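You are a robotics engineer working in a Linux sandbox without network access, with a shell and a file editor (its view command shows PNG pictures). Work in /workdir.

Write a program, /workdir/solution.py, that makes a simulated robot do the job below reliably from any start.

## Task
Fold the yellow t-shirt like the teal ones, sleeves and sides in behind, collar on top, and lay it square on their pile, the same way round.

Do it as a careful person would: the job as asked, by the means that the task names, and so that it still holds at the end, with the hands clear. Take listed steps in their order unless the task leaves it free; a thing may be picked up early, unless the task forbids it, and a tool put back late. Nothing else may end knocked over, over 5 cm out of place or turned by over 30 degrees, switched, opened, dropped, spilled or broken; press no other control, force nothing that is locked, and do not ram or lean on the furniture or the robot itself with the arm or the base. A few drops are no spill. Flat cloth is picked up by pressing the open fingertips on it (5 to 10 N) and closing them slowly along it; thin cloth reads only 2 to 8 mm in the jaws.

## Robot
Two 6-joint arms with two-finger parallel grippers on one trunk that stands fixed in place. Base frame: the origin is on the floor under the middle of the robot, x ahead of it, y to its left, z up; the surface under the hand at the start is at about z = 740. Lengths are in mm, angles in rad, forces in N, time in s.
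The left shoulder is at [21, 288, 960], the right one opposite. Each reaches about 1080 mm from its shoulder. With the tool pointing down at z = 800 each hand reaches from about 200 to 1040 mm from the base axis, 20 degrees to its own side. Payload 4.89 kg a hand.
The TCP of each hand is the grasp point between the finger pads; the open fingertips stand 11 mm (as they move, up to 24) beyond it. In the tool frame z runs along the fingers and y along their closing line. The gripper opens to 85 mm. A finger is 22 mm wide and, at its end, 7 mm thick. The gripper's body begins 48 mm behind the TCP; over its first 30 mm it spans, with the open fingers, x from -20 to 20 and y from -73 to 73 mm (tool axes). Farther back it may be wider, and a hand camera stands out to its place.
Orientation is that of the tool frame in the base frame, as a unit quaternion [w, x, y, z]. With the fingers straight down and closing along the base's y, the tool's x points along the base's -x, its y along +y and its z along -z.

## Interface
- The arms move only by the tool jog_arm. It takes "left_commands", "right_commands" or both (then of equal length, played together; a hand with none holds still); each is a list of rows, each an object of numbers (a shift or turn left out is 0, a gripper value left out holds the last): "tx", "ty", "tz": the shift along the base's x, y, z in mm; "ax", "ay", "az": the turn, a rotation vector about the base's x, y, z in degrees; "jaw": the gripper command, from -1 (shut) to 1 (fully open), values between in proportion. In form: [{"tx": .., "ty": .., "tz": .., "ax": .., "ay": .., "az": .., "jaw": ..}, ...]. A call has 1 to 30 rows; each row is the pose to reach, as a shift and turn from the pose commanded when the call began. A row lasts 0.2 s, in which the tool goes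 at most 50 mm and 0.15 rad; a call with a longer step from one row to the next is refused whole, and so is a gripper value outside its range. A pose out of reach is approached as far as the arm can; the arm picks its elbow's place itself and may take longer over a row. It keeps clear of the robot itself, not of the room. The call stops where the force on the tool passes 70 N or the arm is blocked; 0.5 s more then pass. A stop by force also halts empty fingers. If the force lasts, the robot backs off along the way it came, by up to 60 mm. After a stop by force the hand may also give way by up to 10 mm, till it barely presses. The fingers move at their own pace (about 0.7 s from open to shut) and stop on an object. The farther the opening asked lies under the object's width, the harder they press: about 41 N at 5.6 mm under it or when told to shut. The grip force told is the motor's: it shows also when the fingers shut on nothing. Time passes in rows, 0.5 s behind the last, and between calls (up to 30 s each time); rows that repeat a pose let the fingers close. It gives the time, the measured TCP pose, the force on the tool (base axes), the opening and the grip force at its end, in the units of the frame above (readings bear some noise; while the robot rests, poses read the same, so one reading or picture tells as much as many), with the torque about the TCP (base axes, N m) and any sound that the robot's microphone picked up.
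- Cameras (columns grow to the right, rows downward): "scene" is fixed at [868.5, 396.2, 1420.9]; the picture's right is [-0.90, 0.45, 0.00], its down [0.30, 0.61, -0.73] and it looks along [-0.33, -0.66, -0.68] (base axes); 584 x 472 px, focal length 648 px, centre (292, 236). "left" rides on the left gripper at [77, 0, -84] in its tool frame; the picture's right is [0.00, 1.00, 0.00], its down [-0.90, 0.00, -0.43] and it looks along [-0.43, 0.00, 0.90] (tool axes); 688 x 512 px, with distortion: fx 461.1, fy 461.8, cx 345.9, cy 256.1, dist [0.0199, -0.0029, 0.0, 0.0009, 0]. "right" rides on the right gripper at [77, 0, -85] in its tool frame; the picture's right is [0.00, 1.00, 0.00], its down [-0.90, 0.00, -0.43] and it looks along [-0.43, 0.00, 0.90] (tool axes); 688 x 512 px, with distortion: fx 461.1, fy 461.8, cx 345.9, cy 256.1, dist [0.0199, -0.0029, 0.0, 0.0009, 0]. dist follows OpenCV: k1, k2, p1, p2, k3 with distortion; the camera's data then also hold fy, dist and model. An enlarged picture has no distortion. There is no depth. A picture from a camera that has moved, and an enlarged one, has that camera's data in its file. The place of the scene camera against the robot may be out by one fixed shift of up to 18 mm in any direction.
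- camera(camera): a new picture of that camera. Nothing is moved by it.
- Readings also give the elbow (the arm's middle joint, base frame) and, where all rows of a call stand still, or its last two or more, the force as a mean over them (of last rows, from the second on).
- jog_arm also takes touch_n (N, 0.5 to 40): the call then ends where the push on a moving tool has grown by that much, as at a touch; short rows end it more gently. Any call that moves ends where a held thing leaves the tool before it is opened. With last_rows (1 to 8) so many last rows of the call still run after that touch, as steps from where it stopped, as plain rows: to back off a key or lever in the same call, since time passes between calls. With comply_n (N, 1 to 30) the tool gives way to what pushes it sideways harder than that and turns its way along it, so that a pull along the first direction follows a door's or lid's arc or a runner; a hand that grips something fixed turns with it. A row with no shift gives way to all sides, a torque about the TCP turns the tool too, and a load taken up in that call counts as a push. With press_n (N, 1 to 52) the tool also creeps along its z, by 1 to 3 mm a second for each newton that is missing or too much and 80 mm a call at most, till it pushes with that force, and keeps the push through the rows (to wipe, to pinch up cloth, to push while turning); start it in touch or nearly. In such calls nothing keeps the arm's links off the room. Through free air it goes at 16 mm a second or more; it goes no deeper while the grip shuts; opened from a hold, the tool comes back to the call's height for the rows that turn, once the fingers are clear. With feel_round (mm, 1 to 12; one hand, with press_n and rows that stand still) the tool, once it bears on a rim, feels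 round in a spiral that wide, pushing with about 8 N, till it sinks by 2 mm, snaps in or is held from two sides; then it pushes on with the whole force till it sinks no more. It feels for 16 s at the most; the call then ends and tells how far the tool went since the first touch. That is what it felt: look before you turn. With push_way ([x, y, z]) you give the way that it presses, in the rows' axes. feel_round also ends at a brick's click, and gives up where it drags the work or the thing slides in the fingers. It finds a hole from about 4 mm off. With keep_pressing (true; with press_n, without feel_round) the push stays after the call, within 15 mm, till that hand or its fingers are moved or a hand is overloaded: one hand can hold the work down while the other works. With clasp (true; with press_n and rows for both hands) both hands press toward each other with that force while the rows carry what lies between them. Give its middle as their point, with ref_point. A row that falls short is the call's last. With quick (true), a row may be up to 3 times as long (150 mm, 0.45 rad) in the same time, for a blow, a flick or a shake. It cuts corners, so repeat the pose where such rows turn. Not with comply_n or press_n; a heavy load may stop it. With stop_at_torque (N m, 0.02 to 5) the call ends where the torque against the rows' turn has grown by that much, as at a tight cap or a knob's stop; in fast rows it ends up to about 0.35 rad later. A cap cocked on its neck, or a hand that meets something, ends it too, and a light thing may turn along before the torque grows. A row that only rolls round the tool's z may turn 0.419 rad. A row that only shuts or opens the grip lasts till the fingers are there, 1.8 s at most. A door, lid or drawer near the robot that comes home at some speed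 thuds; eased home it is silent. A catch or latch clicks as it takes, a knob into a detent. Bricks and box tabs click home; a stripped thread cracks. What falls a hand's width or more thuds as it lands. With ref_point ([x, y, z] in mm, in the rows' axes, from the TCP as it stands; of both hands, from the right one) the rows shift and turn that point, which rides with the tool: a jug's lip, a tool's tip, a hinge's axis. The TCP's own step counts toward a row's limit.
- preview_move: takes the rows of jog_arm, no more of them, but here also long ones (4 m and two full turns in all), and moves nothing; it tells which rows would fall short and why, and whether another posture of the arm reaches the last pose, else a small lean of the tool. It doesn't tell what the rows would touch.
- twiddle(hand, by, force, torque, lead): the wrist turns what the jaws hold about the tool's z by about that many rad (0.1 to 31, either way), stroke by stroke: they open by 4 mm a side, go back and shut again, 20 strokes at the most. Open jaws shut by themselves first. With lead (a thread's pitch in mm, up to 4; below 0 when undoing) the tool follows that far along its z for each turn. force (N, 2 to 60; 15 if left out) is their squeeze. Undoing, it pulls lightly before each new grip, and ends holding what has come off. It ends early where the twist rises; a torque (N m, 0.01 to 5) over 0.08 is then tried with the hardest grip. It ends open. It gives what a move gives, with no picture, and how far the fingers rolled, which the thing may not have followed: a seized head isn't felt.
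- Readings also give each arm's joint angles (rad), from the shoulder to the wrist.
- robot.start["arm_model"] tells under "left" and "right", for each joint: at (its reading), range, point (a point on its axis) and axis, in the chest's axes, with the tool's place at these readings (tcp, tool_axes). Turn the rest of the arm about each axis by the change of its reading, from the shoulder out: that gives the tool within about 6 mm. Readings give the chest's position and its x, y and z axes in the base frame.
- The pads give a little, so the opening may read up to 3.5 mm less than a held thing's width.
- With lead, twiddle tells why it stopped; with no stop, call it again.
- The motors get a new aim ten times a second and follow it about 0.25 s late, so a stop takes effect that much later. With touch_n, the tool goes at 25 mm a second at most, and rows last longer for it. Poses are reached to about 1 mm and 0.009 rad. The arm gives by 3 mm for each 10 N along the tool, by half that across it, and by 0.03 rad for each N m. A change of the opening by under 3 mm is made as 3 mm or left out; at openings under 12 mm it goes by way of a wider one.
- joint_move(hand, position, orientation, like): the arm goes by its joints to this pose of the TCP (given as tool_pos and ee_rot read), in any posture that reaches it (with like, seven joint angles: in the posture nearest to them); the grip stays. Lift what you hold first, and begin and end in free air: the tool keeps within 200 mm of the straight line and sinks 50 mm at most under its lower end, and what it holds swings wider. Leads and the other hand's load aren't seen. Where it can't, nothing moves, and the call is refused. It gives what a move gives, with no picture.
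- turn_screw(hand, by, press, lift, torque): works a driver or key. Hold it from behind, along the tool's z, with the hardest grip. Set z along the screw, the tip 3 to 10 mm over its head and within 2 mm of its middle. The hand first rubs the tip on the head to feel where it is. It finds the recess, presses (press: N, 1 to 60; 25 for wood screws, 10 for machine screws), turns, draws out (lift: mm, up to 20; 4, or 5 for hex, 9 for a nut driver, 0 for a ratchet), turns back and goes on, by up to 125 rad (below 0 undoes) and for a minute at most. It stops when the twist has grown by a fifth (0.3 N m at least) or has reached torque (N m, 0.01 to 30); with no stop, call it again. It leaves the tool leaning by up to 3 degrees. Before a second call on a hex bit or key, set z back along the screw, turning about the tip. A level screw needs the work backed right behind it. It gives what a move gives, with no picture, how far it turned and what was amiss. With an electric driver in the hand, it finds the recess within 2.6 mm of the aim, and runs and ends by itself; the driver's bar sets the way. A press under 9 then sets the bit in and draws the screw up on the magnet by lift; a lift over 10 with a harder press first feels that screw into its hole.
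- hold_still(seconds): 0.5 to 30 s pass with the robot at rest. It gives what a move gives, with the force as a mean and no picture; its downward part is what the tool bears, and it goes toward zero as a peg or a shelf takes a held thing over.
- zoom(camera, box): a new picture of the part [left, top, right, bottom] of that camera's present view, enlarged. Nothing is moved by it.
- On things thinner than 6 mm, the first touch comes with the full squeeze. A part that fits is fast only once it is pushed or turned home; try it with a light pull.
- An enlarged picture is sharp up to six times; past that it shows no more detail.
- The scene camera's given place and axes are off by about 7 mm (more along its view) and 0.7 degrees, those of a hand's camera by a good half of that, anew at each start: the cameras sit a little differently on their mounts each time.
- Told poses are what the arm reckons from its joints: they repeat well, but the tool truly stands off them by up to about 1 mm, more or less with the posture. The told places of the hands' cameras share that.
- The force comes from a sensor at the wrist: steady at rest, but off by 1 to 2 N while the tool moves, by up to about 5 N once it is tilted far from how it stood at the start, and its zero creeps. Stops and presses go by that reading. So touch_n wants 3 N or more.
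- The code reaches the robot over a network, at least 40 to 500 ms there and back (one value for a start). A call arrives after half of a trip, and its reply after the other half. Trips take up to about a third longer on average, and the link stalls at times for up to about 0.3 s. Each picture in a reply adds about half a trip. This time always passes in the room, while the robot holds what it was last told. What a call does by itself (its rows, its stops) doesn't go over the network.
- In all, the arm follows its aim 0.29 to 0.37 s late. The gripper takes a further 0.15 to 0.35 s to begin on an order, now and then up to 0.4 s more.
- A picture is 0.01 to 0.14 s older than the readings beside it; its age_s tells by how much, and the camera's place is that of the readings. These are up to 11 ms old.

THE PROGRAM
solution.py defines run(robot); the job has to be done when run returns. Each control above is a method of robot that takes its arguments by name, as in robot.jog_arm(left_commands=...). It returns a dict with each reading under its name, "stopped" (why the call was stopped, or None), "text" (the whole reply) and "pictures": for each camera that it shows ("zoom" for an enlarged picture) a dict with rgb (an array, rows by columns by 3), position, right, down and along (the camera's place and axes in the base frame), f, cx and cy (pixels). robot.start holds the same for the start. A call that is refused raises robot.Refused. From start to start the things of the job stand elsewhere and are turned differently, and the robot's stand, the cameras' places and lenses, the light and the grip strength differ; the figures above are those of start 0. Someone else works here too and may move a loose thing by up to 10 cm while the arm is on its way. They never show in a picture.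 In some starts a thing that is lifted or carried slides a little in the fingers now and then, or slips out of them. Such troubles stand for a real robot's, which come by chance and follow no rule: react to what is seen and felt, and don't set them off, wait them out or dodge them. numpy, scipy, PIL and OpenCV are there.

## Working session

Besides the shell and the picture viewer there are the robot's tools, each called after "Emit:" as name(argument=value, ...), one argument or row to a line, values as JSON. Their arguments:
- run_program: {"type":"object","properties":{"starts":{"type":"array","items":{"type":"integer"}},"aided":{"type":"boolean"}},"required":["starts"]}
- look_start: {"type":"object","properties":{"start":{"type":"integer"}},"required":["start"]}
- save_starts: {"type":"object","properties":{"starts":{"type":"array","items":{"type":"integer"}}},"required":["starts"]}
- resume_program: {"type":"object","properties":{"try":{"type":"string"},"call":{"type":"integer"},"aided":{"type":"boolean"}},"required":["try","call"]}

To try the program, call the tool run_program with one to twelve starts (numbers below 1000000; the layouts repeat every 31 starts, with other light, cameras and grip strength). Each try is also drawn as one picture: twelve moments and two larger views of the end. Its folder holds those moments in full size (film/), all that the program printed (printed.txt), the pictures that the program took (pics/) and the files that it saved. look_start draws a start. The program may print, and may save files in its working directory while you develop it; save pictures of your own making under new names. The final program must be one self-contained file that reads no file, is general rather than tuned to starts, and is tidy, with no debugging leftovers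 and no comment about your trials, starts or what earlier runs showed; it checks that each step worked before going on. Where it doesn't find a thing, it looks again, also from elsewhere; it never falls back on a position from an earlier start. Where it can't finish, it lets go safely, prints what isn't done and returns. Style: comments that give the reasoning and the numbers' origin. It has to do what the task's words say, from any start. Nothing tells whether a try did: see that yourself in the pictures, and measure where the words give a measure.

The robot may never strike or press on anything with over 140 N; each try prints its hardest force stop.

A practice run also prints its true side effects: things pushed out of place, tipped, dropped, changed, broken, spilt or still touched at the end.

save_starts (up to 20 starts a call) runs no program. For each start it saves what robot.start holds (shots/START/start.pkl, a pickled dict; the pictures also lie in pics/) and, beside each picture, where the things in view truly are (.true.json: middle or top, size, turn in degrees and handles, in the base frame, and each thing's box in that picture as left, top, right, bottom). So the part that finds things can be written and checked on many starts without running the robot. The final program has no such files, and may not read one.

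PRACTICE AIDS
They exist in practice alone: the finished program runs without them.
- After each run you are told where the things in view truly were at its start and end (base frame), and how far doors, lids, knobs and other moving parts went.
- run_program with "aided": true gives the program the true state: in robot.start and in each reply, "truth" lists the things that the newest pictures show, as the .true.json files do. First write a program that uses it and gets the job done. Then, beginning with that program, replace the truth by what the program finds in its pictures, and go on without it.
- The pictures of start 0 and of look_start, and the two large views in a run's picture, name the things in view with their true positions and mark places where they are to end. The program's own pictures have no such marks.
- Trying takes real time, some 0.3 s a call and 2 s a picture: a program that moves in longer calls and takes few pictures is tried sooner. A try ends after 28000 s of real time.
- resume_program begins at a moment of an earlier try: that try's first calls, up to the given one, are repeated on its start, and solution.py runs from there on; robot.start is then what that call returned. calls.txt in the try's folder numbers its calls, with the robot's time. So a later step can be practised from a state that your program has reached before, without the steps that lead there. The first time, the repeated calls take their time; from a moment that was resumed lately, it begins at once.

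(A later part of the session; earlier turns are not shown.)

```bash
cd /workdir; cut -c1-330 runs/030_start430/log.txt | grep -v "^FAULTS" | head -120
```

```text
{'steps': 21, 'redo': 1}
   jog 3.2 l [ 470  379 1190    0  -23    0] F[-1.1, -1.2, 0.8] w85.3 r [ 470 -380 1191    0  -22    0] F[0.3, 0.2, -0.1] w85.3 
   jog 6.7 l [ 714  420 1200    0  -11    0] F[-0.8, -0.8, 0.0] w85.3 r [ 714 -420 1200    0  -11    0] F[-0.6, -0.4, 0.3] w85.3 
   jog 10.0 l [ 674  160 1200    0  -10    0] F[-0.5, -0.4, 0.1] w85.3 r [ 674 -159 1200    0  -11    0] F[-0.2, -0.4, 0.1] w85.3 
   jog 13.3 l [ 450  160 1190    0  -22    0] F[-0.7, -1.6, 0.9] w85.3 r [ 449 -160 1191    0  -22    0] F[0.3, -0.4, 0.4] w85.3 
   jog 18.9 l [ 674  134 1192 -113   12   18] F[0.5, 0.9, 0.5] w85.3 r [ 491 -600 1030  -20    0    0] F[-0.1, 0.2, 0.1] w85.3 
   jog 25.9 l [ 699  198 1193   68   -4  -21] F[0.3, -0.4, -0.2] w85.3 r [ 489 -600 1030  -20    0    0] F[-0.4, 0.0, -0.3] w85.3 
   jog 32.9 l [ 672  133 1192 -112   11   17] F[0.3, 0.8, 0.2] w85.3 r [ 490 -600 1030  -20    0    0] F[-0.3, 0.0, -0.4] w85.3 
align left [ 0.20 -0.16] [-1.96 -4.28] [True, True, True] [ 673.  134. 1192. -112.   11.   17.]
   jog 38.7 l [ 490  600 1030   20    0    0] F[0.4, -0.5, -0.5] w85.3 r [ 671   77 1194  -48   -6   22] F[0.1, 0.6, 0.0] w85.3 
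   jog 45.6 l [ 490  600 1030   20    0    0] F[0.1, -0.1, 0.1] w85.3 r [ 626  128 1194  132   21   -9] F[-0.2, -0.6, -0.3] w85.3 
   jog 52.6 l [ 490  600 1030   20    0    0] F[0.3, -0.3, -0.1] w85.3 r [ 671   77 1193  -48   -6   22] F[0.3, 0.2, -0.7] w85.3 
align right [0.25  0.20] [-3.44  2.00] [True, True, True] [ 671.   77. 1194.  -48.   -6.   22.]
effort [720.  60.] 90.0 [(116, 1), (27, 16), (119, 16), (190, 17)]
effort [780.  80.] 100.0 [(112, 5), (87, 10), (116, 14), (176, 9)]
effort [940. 260.] 180.0 [(66, 10), (179, 5), (390, -7), (151, 9)]
effort [940. 320.] 190.0 [(72, 21), (159, 17), (2086, -61), (1351, -37)]
effort [700. 140.] 90.0 [(836, -21), (38, 16), (1527, -43), (206, 17)]
benches (547, array([720.,  60.]), 90.0) (630, array([780.,  80.]), 100.0) (788, array([940., 260.]), 180.0) (1829, array([700., 140.]), 90.0)
   jog 77.8 l [ 666  180 1200  -21   -9    4] F[-0.7, -0.8, 0.3] w85.3 r [ 490 -600 1030  -20    0    0] F[-0.2, 0.4, -0.8] w85.3 
shirt [713. 161.] 28237 True
OPEN [array([762.73,  65.73 ]), array([676.24, 262.81 ])]
plan 193 14 {'left': [[676, 263, 740, 114, 0, 0], [952, 322, 754, -10, 0, 0]], 'right': [[763, 66, 740, 114, 0, 0], [514, 399, 754, -10, -30, 30]]}
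   jog 93.2 l [677 263 785 114   0   0] F[-0.3, 0.2, -0.1] w29.7 r [763  66 786 114   0   0] F[0.4, 0.3, 0.0] w30.5 
   jog 95.5 l [676 263 747 114   0   0] F[-0.2, -0.5, 0.3] w29.7 r [762  66 746 114   0   0] F[0.0, 0.3, 0.8] w30.5 
   jog 103.1 l [676 262 744 114   0   0] F[-1.3, -0.7, 6.9] w4.3 r [763  66 742 114   0   0] F[0.4, 1.2, 6.6] w4.1 
   jog 105.9 l [ 718  225 1102   83    0    0] F[-0.2, -0.3, -0.9] w4.1 r [ 690   11 1101   83    0    0] F[-0.2, 0.4, 0.3] w3.2 
   jog 112.7 l [ 738  374 1101   83    0    0] F[-0.8, -3.7, -0.6] w4.1 r [ 671 -137 1100   82    0    0] F[0.0, 3.9, -0.3] w3.2 
stretch 216.34 515.44
   jog 119.9 l [960 295 767 -10  14   0] F[0.1, 0.2, -0.3] w2.7 r [497 376 802 -10 -20  19] F[0.3, -0.6, 0.5] w2.4 
   jog 121.1 l [965 319 754 -10  14   0] F[-0.2, 0.4, 0.0] w2.7 r [502 400 803 -10 -30  30] F[0.1, 0.2, 0.2] w2.4 
   jog 122.6 l [964 319 754 -10  14   0] F[0.5, 0.3, -0.5] w22.7 r [502 400 803 -10 -30  30] F[0.3, 0.0, 0.1] w22.4 
   jog 124.0 l [954 320 813 -10  14   0] F[0.6, 0.7, -0.3] w22.7 r [523 379 863 -10 -30  30] F[-0.3, 0.4, 0.0] w22.4 
held True
   jog 130.1 l [ 663  227 1201  -18  -10    3] F[-0.9, -0.5, 0.2] w85.3 r [ 490 -600 1030  -20    0    0] F[-0.2, 0.5, -0.8] w84.8 
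shirt [711. 239.] 104403 False
hem? [530. 357.] [537. 107.] {'bow': (34.91), 'width': (250.29), 'seam': (0.03), 'flaw': (61.33)} [[174.0, 168.0, 155.0], [141.0, 153.0, 162.0]]
hem? [537. 107.] [842.  59.] {'bow': (7.02), 'width': (308.01), 'seam': (0.15), 'flaw': (12.90)} [[163.0, 165.0, 164.0], [154.0, 153.0, 154.0]]
hem? [842.  59.] [975. 319.] {'bow': (64.21), 'width': (292.67), 'seam': (0.00), 'flaw': (84.87)} [[172.0, 190.0, 207.0], [147.0, 129.0, 118.0]]
hem? [505. 398.] [537. 107.] {'bow': (54.74), 'width': (292.25), 'seam': (0.03), 'flaw': (74.03)} [[151.0, 144.0, 128.0], [168.0, 183.0, 197.0]]
SPREAD [692. 101. 740. 171. 272.   0.] face up True
plan 137 12 {'left': [[558, 122, 740, -9, 0, 0], [922, 401, 754, -90, 0, 0]], 'right': [[827, 79, 740, 171, 8, -1], [922, 119, 754, 90, 20, 20]]}
   jog 143.6 l [557 122 822  -9   0   0] F[-0.2, -0.2, -0.5] w29.7 r [827  80 824 171   8  -1] F[0.2, 0.9, 0.3] w30.5 
   jog 144.7 l [558 122 784  -9   0   0] F[-0.2, -0.2, -0.1] w29.7 r [827  80 785 171   8  -1] F[0.3, 0.1, 0.3] w30.5 
   jog 147.1 l [558 122 748  -9   0   0] F[0.4, -0.5, 0.5] w29.7 r [827  79 747 171   8  -1] F[0.5, 0.9, 0.2] w30.5 
   jog 154.6 l [559 122 743  -9   1   0] F[0.5, 0.0, 6.6] w4.3 r [827  80 742 171   8  -1] F[-0.8, -0.8, 6.2] w4.1 
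   jog 161.6 l [ 568  401 1046  -90    0    0] F[0.3, -0.5, -0.4] w4.1 r [ 569  119 1046   90    0    0] F[0.3, 1.1, -0.4] w1.9 
   jog 166.1 l [921 401 750 -90   0   1] F[-0.7, -1.1, 0.6] w4.3 r [920 118 750  90  19  20] F[0.5, 0.8, 1.5] w1.9 
   jog 167.6 l [921 401 749 -90   0   1] F[-0.2, 0.1, -0.3] w24.3 r [921 119 750  90  20  20] F[0.3, 0.0, 2.1] w21.9 
   jog 169.1 l [921 400 810 -90   0   1] F[0.1, -0.4, 0.2] w24.3 r [905 103 810  90  20  20] F[-0.2, 0.9, -0.7] w21.9 
held True
   jog 175.3 l [ 683  270 1200  -14  -10    2] F[-0.2, -1.0, -0.1] w85.3 r [ 490 -599 1030  -20    0    0] F[0.8, -0.2, -0.5] w85.3 
shirt [735. 265.] 129754 True
hem? [615.  60.] [929. 108.] {'bow': (23.90), 'width': (317.64), 'seam': (0.00), 'flaw': (62.19)} [[160.0, 205.0, 224.0], [172.0, 180.0, 188.0]]
hem? [929. 108.] [929. 421.] {'bow': (7.04), 'width': (313.79), 'seam': (0.02), 'flaw': (11.51)} [[164.0, 165.0, 165.0], [151.0, 151.0, 150.0]]
hem? [929. 421.] [618. 496.] {'bow': (60.53), 'width': (319.98), 'seam': (0.01), 'flaw': (96.21)} [[181.0, 192.0, 203.0], [171.0, 185.0, 193.0]]
hem? [618. 496.] [525. 198.] {'bow': (32.58), 'width': (312.07), 'seam': (0.02), 'flaw': (68.83)} [[145.0, 104.0, 122.0], [193.0, 241.0, 245.0]]
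hem? [523. 301.] [615.  60.] {'bow': (35.28), 'width': (257.98), 'seam': (0.00), 'flaw': (98.81)} [[186.0, 231.0, 277.0], [147.0, 132.0, 149.0]]
body [311. 313. 314. 314. 315. 316. 316. 316. 316. 316. 316. 316. 315. 315. 315. 315. 315.] ((-5.77), (406.29)) 129753.60
neck [146.35] -0.33
sleeves [(196.33), (239.92)]
frame [929.11 258.81] 180.44
FOLD [ -6. 406.] [[158.0, 158.0, 158.0, 158.0, 158.0, 158.0, 160.0, 188.0, 188.0, 190.0, 194.0, 195.0, 129.0], [158.0, 158.0, 158.0, 157.0, 157.0, 156.0, 156.0, 200.0, 214.0, 229.0, 239.0, 231.0, 178.0]]
plan 64 15 {'left': [[906, 119, 740, 0, 0, 0], [905, 221, 760, 0, 0, -31]], 'right': [[628, 81, 740, 0, 0, 0], [627, 240, 760, 0, 10, -10]]}
way 6 12
   jog 183.8 l [906 118 784   1   0   0] F[0.2, -0.4, -0.2] w30.0 r [629  81 785   1   0   0] F[0.1, 0.5, -0.2] w29.7 
   jog 186.1 l [906 119 748   1   0   0] F[0.0, -0.4, 0.2] w30.0 r [629  81 747   0   0   0] F[-0.3, -0.4, 0.1] w29.7 
   jog 193.2 l [907 119 744   1   0   0] F[-0.7, 1.5, 7.1] w4.9 r [629  81 742   0   0   0] F[-0.7, -0.9, 6.1] w4.1 
   jog 197.4 l [905 221 756   0   0 -31] F[0.8, -0.3, 0.1] w2.4 r [626 239 756   1  10 -10] F[0.3, -0.4, -0.1] w1.9 
   jog 198.8 l [905 220 756   0   0 -31] F[0.7, -0.4, 0.2] w22.4 r [626 239 757   1  10 -10] F[0.1, -0.3, -0.2] w21.9 
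   jog 200.2 l [905 244 816   0   0 -31] F[0.7, -0.5, -0.2] w22.4 r [619 248 816   1  10 -10] F[-0.1, -0.1, -1.3] w21.9 
held True
way 6 9
   jog 206.7 l [ 688  264 1200    0  -11    0] F[-0.4, -0.6, -0.2] w85.3 r [ 490 -600 1030  -20    0    0] F[0.3, 0.8, -0.2] w85.3 
shirt [735. 295.] 104876 True
FOLD [-18. 405.] [[98.0, 99.0, 99.0, 98.0, 99.0, 98.0, 97.0, 96.0, 95.0, 95.0, 93.0, 99.0, 96.0], [152.0, 152.0, 153.0, 153.0, 153.0, 153.0, 153.0, 197.0, 213.0, 228.0, 238.0, 212.0, 172.0]]
plan 225 3 {'left': [[904, 392, 740, 0, 0, 0], [905, 303, 760, 0, 0, 42]], 'right': [[633, 472, 740, 60, 20, 35], [635, 233, 760, 60, 0, 42]]}
way 6 6
   jog 215.8 l [904 392 785   1   0   0] F[0.0, -0.5, 0.1] w29.7 r [633 472 785  61  19  35] F[0.5, 0.5, -0.1] w30.0 
   jog 218.1 l [904 393 747   0   0   0] F[-0.1, -0.2, 0.2] w29.7 r [634 473 748  60  20  35] F[0.3, 0.6, 1.4] w30.0 
   jog 225.3 l [904 393 743   0   0   0] F[-1.0, -0.3, 7.0] w4.9 r [635 473 748  60  20  35] F[1.2, -0.3, 6.8] w3.2 
   jog 232.3 l [904 303 756   1  -1  42] F[-1.2, -0.2, 3.0] w2.7 r [634 233 757  60   0  42] F[1.2, 2.0, 3.7] w2.7 
   jog 233.9 l [904 304 756   1  -1  42] F[-0.3, 0.3, 2.5] w22.7 r [634 233 757  60   0  42] F[0.5, 1.6, 4.1] w23.2 
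way 1 12
   jog 235.3 l [904 288 815   1  -1  42] F[-0.3, 0.3, 1.9] w22.7 r [635 217 815  60   0  42] F[0.0, 0.3, -0.4] w22.7 
held True
way 6 12
   jog 241.6 l [ 689  295 1200    0  -10    0] F[-0.5, -0.6, 0.4] w85.3 r [ 489 -600 1030  -20    0    0] F[-0.3, 0.7, 0.4] w85.3 
shirt [746. 247.] 63751 True
FOLD [-24. 401.] [[90.0, 91.0, 92.0, 92.0, 92.0, 91.0, 91.0, 91.0, 92.0, 91.0, 94.0, 98.0, 95.0], [76.0, 74.0, 73.0, 72.0, 69.0, 68.0, 66.0, 65.0, 64.0, 63.0, 63.0, 61.0, 59.0]]
plan 724 -17 {'right': [[926, 200, 740, 63, 18, 36], [609, 185, 766, 63, 42, 2]], 'left': [[930, 316, 740, -87, 0, 0], [594, 299, 766, -87, 31, 2]]}
SETBACK the arms have no room for the next step
   jog 244.5 l [ 700  245 1199    3  -11    0] F[-1.0, -0.4, 0.2] w85.3 r [ 490 -600 1030  -20    0    0] F[0.4, 0.2, 0.0] w85.3 
shirt [746. 248.] 63554 True
FOLD [-25. 398.] [[82.0, 83.0, 82.0, 82.0, 81.0, 79.0, 79.0, 77.0, 76.0, 77.0, 75.0, 81.0, 76.0], [83.0, 82.0, 82.0, 81.0, 81.0, 80.0, 79.0, 79.0, 78.0, 79.0, 79.0, 79.0, 77.0]]
plan 620 -13 {'right': [[922, 201, 740, 63, 18, 36], [613, 186, 766, 63, 42, 2]], 'left': [[927, 315, 740, -87, 0, 0], [597, 299, 766, -87, 31, 1]]}
SETBACK the arms have no room for the next step
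   jog 247.0 l [ 700  245 1201    3  -10   -1] F[-0.4, -0.7, -0.2] w85.3 r [ 491 -600 1030  -20    0    0] F[-0.3, -0.2, 0.2] w85.3 
shirt [746. 248.] 63569 True
FOLD [-26. 398.] [[82.0, 82.0, 83.0, 82.0, 82.0, 80.0, 79.0, 77.0, 77.0, 77.0, 75.0, 82.0, 77.0], [83.0, 82.0, 81.0, 81.0, 81.0, 80.0, 79.0, 79.0, 78.0, 78.0, 79.0, 78.0, 76.0]]
plan 556 -11 {'right': [[920, 201, 740, 63, 18, 36], [615, 187, 766, 63, 42, 2]], 'left': [[923, 315, 740, -87, 0, 0], [601, 300, 766, -87, 42, 2]]}
way 6 -9
   jog 255.0 l [924 315 785 -87   0   0] F[0.1, -0.2, -0.3] w54.3 r [918 201 785  63  18  36] F[-0.6, 0.7, -1.0] w54.3 
   jog 257.3 l [923 314 747 -87   0   0] F[-0.1, -0.2, -0.1] w54.3 r [918 201 766  63  18  36] F[-0.2, 0.6, -0.1] w54.3  ('right hand out of reach, approached as far as the arm can', 'row 2 (row 2: joint 3 at its end (1 is at the shoulder); short by 19.0 mm and 0.0 rad)')
SETBACK a move fell short: out of reach
way 6 -8
   jog 263.1 l [ 700  245 1200    3  -11    0] F[-0.2, -0.9, -0.3] w85.3 r [ 490 -600 1030  -19    0    0] F[0.2, 0.7, 0.0] w85.3 
shirt [746. 248.] 63550 True
FOLD [-25. 398.] [[82.0, 83.0, 82.0, 82.0, 80.0, 79.0, 79.0, 78.0, 77.0, 77.0, 75.0, 82.0, 77.0], [83.0, 81.0, 81.0, 81.0, 81.0, 80.0, 79.0, 78.0, 78.0, 78.0, 79.0, 78.0, 76.0]]
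plan 478 -7 {'right': [[915, 201, 740, 63, 18, 36], [620, 186, 766, 63, 42, 2]], 'left': [[921, 315, 740, -87, 0, 0], [603, 300, 766, -87, 42, 0]]}
way 6 -5
   jog 270.3 l [921 316 785 -87   0   0] F[0.0, -0.1, 0.0] w63.2 r [916 200 786  62  19  35] F[-0.1, -0.1, -0.6] w63.2 
   jog 272.6 l [921 314 748 -87   0   0] F[0.1, -0.3, -0.1] w63.2 r [916 200 746  63  18  36] F[0.4, 0.6, 0.5] w63.2 
   jog 279.6 l [922 314 744 -87   0   0] F[0.5, -0.8, 9.3] w8.1 r [915 202 749  63  19  36] F[-0.2, 1.5, 9.5] w6.8 
   jog 285.2 l [602 300 760 -88  42   0] F[3.2, 0.3, 1.3] w7.3 r [619 185 760  62  42   2] F[-0.4, 1.8, 2.1] w6.5 
   jog 287.6 l [602 301 759 -88  42   0] F[2.9, 1.5, 1.1] w27.3 r [619 185 759  63  42   1] F[0.4, -0.1, -0.2] w26.5 
way 0 -1
   jog 289.2 l [572 301 819 -88  42   0] F[2.7, 2.0, 0.0] w27.3 r [589 184 819  63  42   1] F[0.9, 0.5, -0.4] w26.5 
held True
   jog 294.4 l [ 701  246 1200    3  -10    0] F[-1.0, -0.8, -0.3] w85.3 r [ 491 -599 1030  -20    0    0] F[-0.2, 0.0, 0.2] w85.3 
```

```bash
cd /workdir; cat src/b_arms.py src/d_plan.py
```

```text
# ---------------------------------------------------------------- arm model
# A pose is [x, y, z, yaw, lean x, lean y]: the place of the shut fingertips, the turn about
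# the vertical (the jaws close across that bearing, the camera trails it) and the lean of the
# fingers from straight down, as an angle along the way they point.

LIFT = np.array([0, 0, 1.0, 0, 0, 0])
DOWN = Rotation.from_quat([0, 1, 0, 0])
# Base axes and link lengths as robot.start["arm_model"] gives them. Both wrists stand 134 mm
# inward of their arm's plane, and the last joint turns by 175 degrees either way.
BASE = {"left": np.array([60.0, 420.0, 960.0]), "right": np.array([60.0, -420.0, 960.0])}
INWARD = {"left": -1.0, "right": 1.0}
UPPER_ARM, FOREARM, WRIST_OFFSET, WRIST_LINK, WRIST_TO_TCP = 425.0, 392.0, 134.0, 100.0, 242.0
MOST_ROLL = 170.0
PARK = {"left": np.array([490.0, 600, 1030, 20, 0, 0]), "right": np.array([490.0, -600, 1030, -20, 0, 0])}


def rotation(pose):
    pose = np.asarray(pose, float)
    zero = np.zeros(pose.shape[:-1])
    lean = Rotation.from_rotvec(np.stack([pose[..., 5], -pose[..., 4], zero], -1), degrees=True)
    return lean * Rotation.from_rotvec(np.stack([zero, zero, pose[..., 3]], -1), degrees=True) * DOWN


def tcp(pose):
    return pose[..., :3] - TIP * rotation(pose).apply(UP)


def arm_bearing(hand, point):
    return bearing(np.asarray(point)[:2] - BASE[hand][:2])


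def middle_yaw(hand, point):
    """The yaw at which the last joint stands in the middle of its range: the bearing of the arm's plane."""
    radius = max(norm(point[:2] - BASE[hand][:2]), WRIST_OFFSET)
    return arm_bearing(hand, point) - INWARD[hand] * np.degrees(np.arcsin(WRIST_OFFSET / radius))


def near_yaw(hand, point, yaw):
    """The same yaw, counted from that middle."""
    middle = middle_yaw(hand, point)
    return middle + wrap(yaw - middle)


def arm_shape(hand, poses):
    """Balls that cover the arm in each pose, their radii, and the room (mm) that the pose
    leaves to the arm's limits, the robot's body, the table and the wall."""
    x, y, z = rotation(poses).as_matrix().transpose(2, 0, 1)
    base, tip = BASE[hand], poses[:, :3]
    wrist = tip - (TIP + WRIST_TO_TCP) * z
    out = wrist - base
    radius = np.maximum(norm(out[:, :2]), WRIST_OFFSET + 1)
    swing = np.arctan2(out[:, 1], out[:, 0]) - INWARD[hand] * np.arcsin(WRIST_OFFSET / radius)
    ahead = np.stack([np.cos(swing), np.sin(swing), 0 * swing], 1)
    across = np.cross(UP, ahead)
    side = INWARD[hand] * across
    link = np.cross(z, across)
    link /= norm(link)[:, None] + 1e-9
    knuckle = wrist - WRIST_LINK * link
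    forward, rise = ((knuckle - base) * ahead).sum(1), knuckle[:, 2] - base[2]
    span = np.hypot(forward, rise)
    lift = np.arctan2(rise, forward) + np.arccos(
        np.clip((UPPER_ARM ** 2 + span ** 2 - FOREARM ** 2) / (2 * UPPER_ARM * span), -1, 1))
    upward = np.cos(lift)[:, None] * ahead + np.sin(lift)[:, None] * UP
    column, shoulder, elbow = np.tile(base, (len(poses), 1)), base + 144 * side, base + UPPER_ARM * upward
    # (from, to, radius, balls); the radii are a little over what preview_move lets pass.
    parts = [(column - 160 * UP, column + 20 * UP, 72, 4), (shoulder, shoulder + 53 * upward, 78, 2),
             (shoulder + 106 * upward, elbow + 144 * side, 58, 7), (elbow + 177 * side, elbow - 25 * side, 80, 4),
             (elbow, knuckle - 127 * side, 46, 9), (knuckle - 132 * side, knuckle - 27 * side, 64, 4),
             (knuckle - 30 * link, wrist, 43, 5), (wrist - 58 * z, tip - 100 * z, 43, 7),
             (tip - 84 * z - 35 * y, tip - 84 * z + 35 * y, 25, 3),
             (tip - 120 * z - 30 * x, tip - 120 * z + 85 * x, 22, 5), (tip - 50 * z, tip - 15 * z, 18, 2)]
    balls = np.concatenate([np.linspace(a, b, n, axis=1) for a, b, _, n in parts], 1)
    radii = np.concatenate([np.full(n, float(r)) for _, _, r, n in parts])
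    root, moving, hand_end = slice(0, 13), slice(13, -2), slice(30, None)
    own = (norm(balls[:, root, None] - balls[:, None, hand_end]) - radii[root, None] - radii[hand_end]).min((1, 2))
    # The beam that carries the arms ends at x = 160 and z = 798.
    beam = (norm(np.maximum(balls[:, hand_end, ::2] - [160, 798], 0)) - radii[hand_end]).min(1)
    table = (balls[:, moving, 2] - radii[moving]).min(1) - TABLE
    # The table is 790 mm deep and may begin 190 mm ahead, with a wall behind it.
    wall = np.maximum(960, tip[:, 0] + 125) - (balls[:, :, 0] + radii).max(1)
    roll = poses[:, 3] - np.degrees(swing)
    roll += wrap(np.degrees(np.arctan2(-(link * y).sum(1), -(link * x).sum(1))) - roll)
    room = np.min([UPPER_ARM + FOREARM - span - 8, span - 190, radius - 190, own - 10, beam - 13, table - 10, wall,
                   3 * (MOST_ROLL - np.abs(roll))], 0)
    return balls, radii, room


ANY_LEAN = np.array([[0, 0]] + [size * unit(way) for size in (14, 28, 42, 56) for way in range(0, 360, 45)])


def stop(hand, point, z, yaw, flat, liked):
    """The poses to choose from at one point of a path, each with how its lean and yaw differ from the liked
    ones. With flat, both fingertips have to meet the cloth together, so the hand may lean only about the
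    line that the jaws close along. Else the yaw yields to the last joint's range; cloth bears a twist."""
    twist = 0.0
    if flat:
        leans = liked + np.outer([0, 8, -8, 16, -16, 24, -24, 32, -32, 40, -40], unit(yaw))
    else:
        leans = np.vstack([np.outer([1, 0.75, 0.5], liked), ANY_LEAN])
        turned = yaw - middle_yaw(hand, point)
        twist = np.clip(turned, 12 - MOST_ROLL, MOST_ROLL - 12) - turned
    return np.c_[np.tile([point[0], point[1], z, yaw + twist], (len(leans), 1)), leans, leans - liked,
                 np.full(len(leans), twist)]


def fixed(pose):
    return np.r_[pose, 0, 0, 0][None]


Plan = collections.namedtuple("Plan", "cost room paths")
LEAST_ROOM = -12.0  # the arm model is about that much on the safe side


def cheapest(options):
    return min(options, key=lambda option: option[0])


class Space:
    """The room that the arms have to their limits, to each other and to the pile."""

    def __init__(self):
        self.pile = None
        self.wanted = 15.0  # room worth leaning the hand for; it grows if the robot ever falls short

    def arm(self, hand, poses):
        balls, radii, room = arm_shape(hand, poses)
        if self.pile:
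            # Nothing stops the robot at the pile, so each mm counts threefold there.
            beyond = np.dstack([self.pile.beyond(balls[..., :2]) - 12, balls[..., 2] - PILE_TOP])
            room = np.minimum(room, 3 * (norm(np.maximum(beyond, 0)) - radii).min(1))
        return balls, radii, room

    def pair(self, left_poses, right_poses):
        """Room for every pairing of a left and a right pose."""
        (a, radii, room_a), (b, _, room_b) = self.arm("left", left_poses), self.arm("right", right_poses)
        a, b = a.reshape(-1, 3).astype(np.float32), b.reshape(-1, 3).astype(np.float32)
        apart = np.sqrt(np.maximum((a * a).sum(1)[:, None] + (b * b).sum(1) - 2 * a @ b.T, 0))
        apart = apart.reshape(len(left_poses), len(radii), len(right_poses), len(radii))
        gap = ((apart - radii.astype(np.float32)).min(3) - radii[:, None]).min(1)
        return np.minimum(gap, np.minimum(room_a[:, None], room_b))

    def along(self, paths):
        """The least room on the straight pieces of two paths of equal length."""
        (a, radii, room_a), (b, _, room_b) = (self.arm(hand, np.concatenate(
            np.linspace(paths[hand][:-1] or paths[hand], paths[hand][1:] or paths[hand], 7))) for hand in HANDS)
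        return float(min((norm(a[:, :, None] - b[:, None]) - radii[:, None] - radii).min(), room_a.min(), room_b.min()))

    def postures(self, left_stops, right_stops):
        """Pick one pose at each stop for both hands, as near the liked lean and as steady as room allows
        (dynamic programming)."""
        total, back = None, []
        for k, (left, right) in enumerate(zip(left_stops, right_stops)):
            room = self.pair(left, right)
            cost = (norm(left[:, 6:])[:, None] + norm(right[:, 6:])) * 0.4
            cost += 1.5 * np.maximum(self.wanted - room, 0) + 20 * np.maximum(-room, 0)
            if k:
                change = [norm(now[:, None, 6:] - before[k - 1][:, 6:])
                          for now, before in ((left, left_stops), (right, right_stops))]
                change = [size * (0.1 + size / 80) for size in change]
                by_left = change[0][:, :, None] + total
                by_right = by_left.min(1)[:, None, :] + change[1]
                back.append((by_left.argmin(1), by_right.argmin(2)))
                cost += by_right.min(2)
            total = cost
        picks = [np.unravel_index(total.argmin(), total.shape)]
        for from_left, from_right in back[::-1]:
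            i, j = picks[0]
            picks.insert(0, (from_left[i, from_right[i, j]], from_right[i, j]))
        paths = {"left": [s[i, :6] for s, (i, _) in zip(left_stops, picks)],
                 "right": [s[j, :6] for s, (_, j) in zip(right_stops, picks)]}
        room = self.along(paths)
        return Plan(float(total.min()) + 10 * max(-room, 0), room, paths)


# ---------------------------------------------------------------- motion

def jog_row(shift=(0, 0, 0), turn=(0, 0, 0), opening=None):
    row = dict(zip(("tx", "ty", "tz", "ax", "ay", "az"), map(float, np.r_[shift, turn])))
    if opening is not None:
        row["jaw"] = float(np.clip(opening / 42.5 - 1, -1, 1))
    return row


def commands(poses, opening=None):
    """The arguments of a call that takes each hand from the first of its poses through the others."""
    arguments = {}
    for hand, (first, *others) in poses.items():
        rows, turn = [], np.zeros(3)
        for pose in others:
            # Past half a turn, a rotation is given the long way round, so that the rows run on without a jump.
            short = (rotation(pose) * rotation(first).inv()).as_rotvec(degrees=True)
            long = short * (1 - 360 / norm(short)) if norm(short) > 1 else short
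            turn = short if norm(short - turn) < norm(long - turn) else long
            rows.append(jog_row(tcp(pose) - tcp(first), turn, opening))
        arguments[hand + "_commands"] = rows
    return arguments


class Arms:
    def __init__(self, robot, space):
        self.robot, self.space, self.reading = robot, space, robot.start

    def measured(self, hand):
        w, x, y, z = self.reading[hand + "_ee_rot"]
        return np.array(self.reading[hand + "_tool_pos"], float), Rotation.from_quat([x, y, z, w])

    def pose(self, hand):
        place, turn = self.measured(hand)
        fingers = turn.apply(UP)
        lean = np.degrees(np.arccos(np.clip(-fingers[2], -1, 1))) * unit(bearing(fingers))
        upright = rotation([0, 0, 0, 0, *lean]) * DOWN.inv()
        yaw = bearing((upright.inv() * turn).apply([-1, 0, 0]))
        # The first and the last joint tell which of the yaws that look alike the wrist stands at.
        # The two arms' axes are mirrored.
        joints = np.degrees(self.reading[hand + "_joint angles"])
        wound = INWARD[hand] * (joints[0] - joints[-1])
        return np.r_[place + TIP * fingers, wound + wrap(yaw - wound), lean]

    def poses(self):
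        return {hand: self.pose(hand) for hand in HANDS}

    def width(self, hand):
        return self.reading[hand + "_width"]

    def holds(self, hand):
        """Pinched cloth reads 2 to 8 mm, empty jaws 0."""
        return 0.6 < self.width(hand) < 15

    def jog(self, **arguments):
        self.reading = self.robot.jog_arm(**arguments)
        L = self.reading  # DEV
        note("   jog", L.get("clock"), *[f"{h[0]} {np.round(self.pose(h)).astype(int)} F{L[h+'_ft_force']} w{L[h+'_width']}" for h in HANDS if h+"_commands" in arguments], L["stopped"] or "", *[(k, L[k]) for k in L if "reach" in k or "sound" in k])  # DEV

    def subdivide(self, paths, step):
        """Poses from the present ones through the paths, step mm apart at the most (one step, or one for each
        piece). A row may go 50 mm and turn 8.6 degrees, so a degree counts 6 mm."""
        rows = {hand: [self.pose(hand)] for hand in paths}
        for poses, length in zip(zip(*paths.values()), np.resize(step, max(map(len, paths.values())))):
            count = 1
            for hand, pose in zip(paths, poses):
                last = rows[hand][-1]
                turn = np.hypot(pose[3] - last[3], norm(pose[4:] - last[4:]))
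                count = max(count, np.ceil(max(norm(tcp(pose) - tcp(last)), 6.3 * turn) / length))
            for hand, pose in zip(paths, poses):
                rows[hand] += list(np.linspace(rows[hand][-1], pose, int(count) + 1)[1:])
        return rows

    def follow(self, paths, step=46.0, opening=None, **options):
        """Move the hands together through their poses."""
        rows = self.subdivide(paths, step)
        if np.max(step) > 50:
            options["quick"] = True
        while max(map(len, rows.values())) > 1:
            sent = {hand: np.array(poses[:31]) for hand, poses in rows.items()}
            held = [hand for hand in paths if self.holds(hand)]
            self.jog(**commands(sent, opening), **options)
            off = np.max([norm(poses[:, :3] - self.pose(hand)[:3]) for hand, poses in sent.items()], 0)
            if self.reading["stopped"] and "touch_n" in options:
                return
            if self.reading["stopped"] and not all(map(self.holds, held)):
                # The cloth left a hand. The path ends over free table, so it is still the way to put it down.
                return self.follow({hand: poses[min(off.argmin() + 1, len(poses) - 1):] for hand, poses in rows.items()})
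            if self.reading["stopped"] or off[-1] > 15:
                self.space.wanted = min(self.space.wanted + 10, 45)
                raise Setback("a move fell short: " + (self.reading["stopped"] or "out of reach"))
            rows = {hand: poses[30:] for hand, poses in rows.items()}

    def passes(self, paths):
        """Whether the robot finds the paths in reach. It takes long rows for that, but only 30."""
        rows = self.subdivide(paths, 250)
        try:
            text = self.robot.preview_move(**commands(rows))["text"]
        except self.robot.Refused as refusal:
            note("preview refused", refusal)  # DEV
            return False
        if "fall short" in text: note("preview", text[:150])  # DEV
        return "fall short" not in text

    def take_best(self, ways, opening=None):
        """Follow the first of the ways (for both hands) that has room and that the robot finds in reach."""
        now = self.poses()
        rooms = [self.space.along({hand: [now[hand]] + way[hand] for hand in HANDS}) for way in ways]
        order = sorted(range(len(ways)), key=lambda k: -min(rooms[k], 9) // 3)
        passing = (k for k in order if rooms[k] > min(max(rooms), 0) - 25 and self.passes(ways[k]))
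< truncated lines 285-348 >
...ck else [0]
    return [(line + slack * k / 3 + turn, 10 * k * k) for k in thirds for turn in (0, 180)]


def arc(start, end, way, height, count):
    """The track that turns a point of the cloth over like a page and lets go at a height. It is lower than
    a half circle, so that it does not drag the rest. Coming down, the fingers lean back along the cloth
    (the bearing way), so that the pinched bit is laid down and not left standing."""
    radius = norm(end - start) / 2
    return [(start + (1 - np.cos(t)) / 2 * (end - start), TABLE + 0.82 * radius * np.sin(t) + height * t / np.pi,
             0, 42 * max(-np.cos(t), 0) ** 0.5 * unit(way)) for t in np.linspace(0, np.pi, count)]


def side_move(frame, side, along, across, half):
    """The start and end of a point that is mirrored in a fold at half from the shirt's middle."""
    return frame.point(along, side * across), frame.point(along, side * (2 * half - across))


def lay_from(raised, drop, end, way, lean=0.0):
    """Stations that bring cloth, hanging drop mm long, into line while it is clear of the pile, and
    lay it down at 45 degrees along the bearing way, to finish at the station end."""
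    hang = station(end[:2] - (drop + 60) * unit(way), raised[2], *end[3:5])
    trail = -lean * unit(way) @ unit(end[3] + 90)
    slope = [(drop * k, drop * k * 0.88 + 3 * (1 - k), trail * max(0, 0.7 - k)) for k in (1, 0.8, 0.6, 0.4, 0.2)]
    return list(np.linspace(raised, hang, 2 + int(abs(hang[3] - raised[3]) / 30))) + [
        station(end[:2] - back * unit(way), TABLE + height, *end[3:5], tilt)
        for back, height, tilt in [(drop + 50, drop + 20, 0)] + slope + [(25, 26, trail), (0, 14, trail)]]


def hang_and_lay(pinch, drop, end, way, lean=0.0):
    """Stations that lift cloth till it hangs, spread it (from the third station to the fourth) and lay it down."""
    rise = pinch + [0, 0, 0.45 * drop, 0, 0, 0]
    raised = station(0.7 * pinch[:2] + 0.3 * (end[:2] - (drop + 60) * unit(way)), TABLE + drop + 70,
                     0.75 * pinch[3] + 0.25 * end[3], pinch[4])
    return [pinch, rise, raised] + lay_from(np.r_[raised[:4], end[4], 0], drop, end, way, lean)


def strain(hand, points):
    """A quick guess at how awkward points on the table are: a hand stands upright from
    400 to 860 mm from its arm's base."""
    distance = norm(points - BASE[hand][:2])
    return np.maximum(distance - 860, 0) ** 2 / 200 + np.maximum(400 - distance, 0) ** 2 / 200


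class Sites:
    """Candidate places for the shirt on the table: the middle of its hem and the bearing of its collar."""

    def __init__(self, table, headings):
        x, y, heading = np.meshgrid(np.arange(300, 1001, 20), np.arange(-700, 601, 20), headings)
        self.table, self.hem, self.heading = table, np.c_[x.ravel(), y.ravel()].astype(float), heading.ravel()

    def point(self, along, across):
        up = unit(self.heading)
        return self.hem + (along * up + across * left_of(up)).T

    def crowding(self, outline, wanted):
        """Cost of an outline (one half of it, as along and across) coming nearer than wanted to anything."""
        rim = np.concatenate([np.linspace(a, b, 4) for a, b in zip(outline, outline[1:])])
        margin = np.min([self.table.margin(self.point(s, sign * v)) for s, v in rim for sign in (1, 0, -1)], 0)
        return np.maximum(wanted - margin, 0) ** 2 / 20 + 25 * np.maximum(-margin, 0)

    def best(self, cost, count, apart):
        """The cheapest places that differ from each other (a degree counts 3 mm), each as its cost and its frame."""
        picks = []
        for _ in range(count):
            k = cost.argmin()
            picks.append((cost[k], Frame(self.hem[k], self.heading[k])))
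            cost = np.where(norm(self.hem - self.hem[k]) + 3 * np.abs(self.heading - self.heading[k]) > apart, cost, np.inf)
        return picks


class Planner:
    """Plans for the hands with cloth, and the places on the table to carry them out."""

    def __init__(self, space, table):
        self.space, self.table = space, table
        self.benches = self.choose_benches()

    def yaw_options(self, hand, track, yaws):
        """The cost and the stops of a track that begins with a pinch, for the two best of its yaws."""
        options = []
        for yaw, askew in yaws:
            yaw = near_yaw(hand, track[0][0], yaw)
            stops = [stop(hand, point, z, yaw + turn, k == 0, liked) for k, (point, z, turn, liked) in enumerate(track)]
            poses = np.concatenate(stops)
            costs = 0.4 * norm(poses[:, 6:]) + 5 * np.maximum(15 - self.space.arm(hand, poses)[2], 0)
            costs = np.minimum.reduceat(costs, np.cumsum([0] + [len(s) for s in stops[:-1]]))
            options.append((askew + costs[0] + costs.sum(), askew, stops))
        options.sort(key=lambda option: option[0])
        # The runner-up has the camera on the other side, which may be what leaves room for the other hand.
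        other = next(o for o in options if abs(wrap(o[2][0][0, 3] - options[0][2][0][0, 3])) > 90)
        return [options[0][1:], other[1:]]

    def tracks(self, tracks, yaws=None, begin=None):
        """Postures for hands that start with a pinch at one of the yaws, or in the poses begin.
        A hand without a track is parked."""
        options = {hand: [(0, [fixed(PARK[hand])] * max(map(len, tracks.values())))] for hand in HANDS}
        for hand, track in tracks.items():
            # Cloth that is to come down at the pile is let go above it.
            track = track[:1] + [(point, max(z, PILE_TOP + 20) if self.space.pile.covers(point, 35) else z, *rest)
                                 for point, z, *rest in track[1:]]
            if begin is None:
                options[hand] = self.yaw_options(hand, track, yaws)
            else:
                options[hand] = [(0, [fixed(begin[hand])] + [stop(hand, point, z, begin[hand][3] + turn, False, liked)
                                                             for point, z, turn, liked in track[1:]])]
        plans = []
        for (left_cost, left), (right_cost, right) in itertools.product(*options.values()):
            cost, room, paths = self.space.postures(left, right)
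            plans.append(Plan(cost + left_cost + right_cost, room, {hand: paths[hand] for hand in tracks}))
        return cheapest(plans)

    def carry(self, stations, yaws=None, begin=None):
        """The hands turn with their line, so that the cloth is not wrung."""
        return self.tracks({hand: [(hand_point(s, hand), s[2], s[3] - stations[0][3], s[5] * unit(s[3] + 90))
                                   for s in stations] for hand in HANDS}, yaws, begin)

    def fold(self, moves, way, height, slack, count=9):
        """Turn one point over, or two together; each move is a start and an end."""
        plans = []
        for hands in itertools.permutations(HANDS, len(moves)):
            tracks = {hand: arc(start, end, way, height, count) for hand, (start, end) in zip(hands, moves)}
            if len(moves) == 1 or abs(wrap(bearing(tracks["left"][0][0] - tracks["right"][0][0]) - 90)) < 130:
                plans.append(self.tracks(tracks, square_to(way + 90, slack)))
        return cheapest(plans)

    def stacking(self, frame, width, slide):
        """Lift the packet by its fold, which lies at the origin of frame, and lay it on the pile, collar end
        first. The hands leave in the direction of its collar and arrive from that of the pile's, so it turns over.
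        They pinch 22 mm in from its sides, where all its layers are, after sliding toward the collar."""
        pile, span, drop = self.space.pile, width - 2 * 22, PACKET_DROP - 0.7 * slide

        def over_pile(back, height, trail=0.0):
            # Let go 9 mm short, the fold comes to rest on the pile's end.
            middle = pile.frame.point(FOLD_INSET + slide + 9 + back, 0)
            return station(middle, PILE_TOP + height, pile.frame.heading + 90, span, -trail)

        def over_packet(along, height, trail=0.0):
            return station(frame.point(FOLD_INSET + along, 0), TABLE + height, frame.heading - 90, span, trail)

        # Leaning toward the collar, the lower finger gets under the rounded fold and takes all its layers.
        tilt, trail = 26, 30
        lift = [over_packet(0, 17, tilt), over_packet(slide + 0.15 * drop, 0.45 * drop, tilt / 2),
                over_packet(slide + 0.25 * drop, drop + 10)]
        carry = np.linspace(lift[-1], over_pile(drop + 22, drop + 15), 4)[1:]
        carry[:2, 2] = PILE_TOP + drop + 25
        # A short halt lets the packet stop swinging before its end touches down.
        lay = [carry[-1], carry[-1], over_pile(drop - 10, drop - 28), over_pile(0.6 * drop, 0.62 * drop, trail / 2),
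               over_pile(0.25 * drop, 0.3 * drop + 12, trail), over_pile(0, 22, trail)]
        return self.carry([*lift, *carry, *lay], square_to(lift[0][3]))

    def fetch(self, point, z):
        """With one hand, lift the shirt clear by a point and trail it out slantwise across the bench."""
        plans, bench = [], self.benches[0][1]
        for hand in HANDS:
            start, end = bench.point(360, SIDE[hand] * 170), bench.point(20, -SIDE[hand] * 120)
            track = [(point, z), (point, z + 220), ((point + start) / 2, TABLE + 540), (start, TABLE + 500),
                     ((start + end) / 2, TABLE + 230), (end, TABLE + 18)]
            plans.append(self.tracks({hand: [(*place, 0, UPRIGHT) for place in track]}, square_to(arm_bearing(hand, point), 75)))
        return cheapest(plans)

    def folding_effort(self, frame):
        """What it costs the arms to fold a shirt that lies in this frame and to bring it to the pile."""
        plans = [self.fold([side_move(frame, side, 24, 140, 88), side_move(frame, side, 315, 215, 93)],
                           frame.heading + 90 * side, 20, 60, 5) for side in (1, -1)]
        plans.append(self.fold([(frame.point(INSET, v), frame.point(LENGTH - 40, v)) for v in (65, -65)],
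                               frame.heading + 180, 26, 30, 5))
        plans.append(self.stacking(Frame(frame.point(LENGTH - 220, 0), frame.heading), 175, 0))
        note("effort", frame.origin, frame.heading, [(round(p.cost), round(p.room)) for p in plans])  # DEV
        return sum(plan.cost for plan in plans)

    def choose_benches(self):
        """A few good places to lay the shirt for folding, each as its cost and its frame. It is to lie face down
        with the collar toward the robot: turning it over then brings the collar to the far side, as on the pile."""
        sites = Sites(self.table, np.arange(90, 271, 10))
        cost = sites.crowding([(0, 0), (0, 160), (250, 165), (LENGTH - 30, 170), (LENGTH + 10, 70), (LENGTH + 10, 0)], 45)
        cost += sites.crowding([(260, 215), (330, 240), (385, 175)], 30)
        for hand in HANDS:
            cost += strain(hand, sites.point(INSET, -SIDE[hand] * HEM_SPAN / 2))
            cost += strain(hand, sites.point(LENGTH - 40, -SIDE[hand] * 65))
        for side in (1, -1):
            corner, cuff = sites.point(24, side * 140), sites.point(315, side * 215)
            cost += np.minimum(strain("left", corner) + strain("right", cuff), strain("left", cuff) + strain("right", corner))
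        rated = []
        for guess, frame in sites.best(cost + 0.6 * np.abs(sites.heading - 180), 12, 80):
            if not rated or guess < cheapest(rated)[0] + 20:
                rated.append((guess + 0.5 * self.folding_effort(frame), frame))
        note("benches", *[(round(c), f.origin, f.heading) for c, f in sorted(rated, key=lambda entry: entry[0])[:4]])  # DEV
        return sorted(rated, key=lambda entry: entry[0])[:4]

    def claim_bench(self, frame):
        """Whether a shirt in this frame lies on one of the benches. That bench then counts as dearer,
        so that another gets its turn if the folding has to be done again."""
        apart = [norm(frame.origin - bench.origin) + 3 * abs(wrap(frame.heading - bench.heading)) for _, bench in self.benches]
        if min(apart) > 90:
            return False
        cost, bench = self.benches.pop(np.argmin(apart))
        self.benches = sorted(self.benches + [(cost + 50, bench)], key=lambda entry: entry[0])
        return True

    def benching(self, pinch, span):
        """The plan, the end station and the way of the best laying by the hem on one of the benches."""
        options = []
        for cost, bench in self.benches:
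            end, way = hem_station(bench, span=span), bench.heading + 180
            if not options or cost < cheapest(options)[0]:
                plan = self.carry(hang_and_lay(pinch, HEM_DROP, end, way, 20), square_to(pinch[3], 30))
                options.append((cost + 0.5 * plan.cost, plan, end, way))
        return cheapest(options)[1:]

    def swap_ends(self, pinch, span, drop, by_hem):
        """Where to lay the shirt so that its hem runs toward the robot and either hand can take either corner,
        which leaves free which side is down afterward. Gives a few costs, end stations and ways of laying."""
        sites = Sites(self.table, np.r_[np.arange(-140, -39, 10), np.arange(40, 141, 10)])
        cost = sites.crowding([(-15, 0), (-15, 160), (150, 160)], 45)
        cost += sites.crowding([(150, 160), (drop - 40, 165), (drop + 30, CUFF_SPAN / 2), (drop + 30, 0)], 15)
        cost += sum(strain(hand, sites.point(INSET, side * HEM_SPAN / 2)) for hand in HANDS for side in (1, -1))
        bisector = np.mean([np.degrees(np.arctan2(*(sites.hem - BASE[hand][:2]).T[::-1])) for hand in HANDS], 0)
        cost += (np.abs(wrap(sites.heading - bisector)) - 90) ** 2 / 20
        first, last = (drop + 50, INSET) if by_hem else (-40, drop + 10)
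        ends = []
        for turn in (90, -90):
            line = 90 + wrap(sites.heading + turn - 90)
            extra = np.maximum(np.abs(line - 90) - 110, 0) * 20 + np.abs(line - pinch[3]) * 0.05
            for hand, along in itertools.product(HANDS, (first, last)):
                extra += 0.3 * strain(hand, sites.point(along, SIDE[hand] * np.sign(turn) * span / 2))
            for guess, frame in sites.best(cost + extra, 8, 55):
                for grip in (hem_station(frame, 90), hem_station(frame, -90)):
                    guess += self.carry([grip], square_to(grip[3])).cost
                ends.append((guess, station(frame.point(last, 0), TABLE, frame.heading + turn, span), frame.heading + 180 * by_hem))
        return sorted(ends, key=lambda entry: entry[0])[:4]

    def swap(self, pinch, span, drop, by_hem):
        """The plan, the end station and the way of the best such laying."""
        options = []
        for guess, end, way in self.swap_ends(pinch, span, drop, by_hem):
            plan = self.carry(hang_and_lay(pinch, drop, end, way), square_to(pinch[3], 30 if by_hem else 75))
            options.append((guess + 0.3 * plan.cost, plan, end, way))
        return cheapest(options)[1:]
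```

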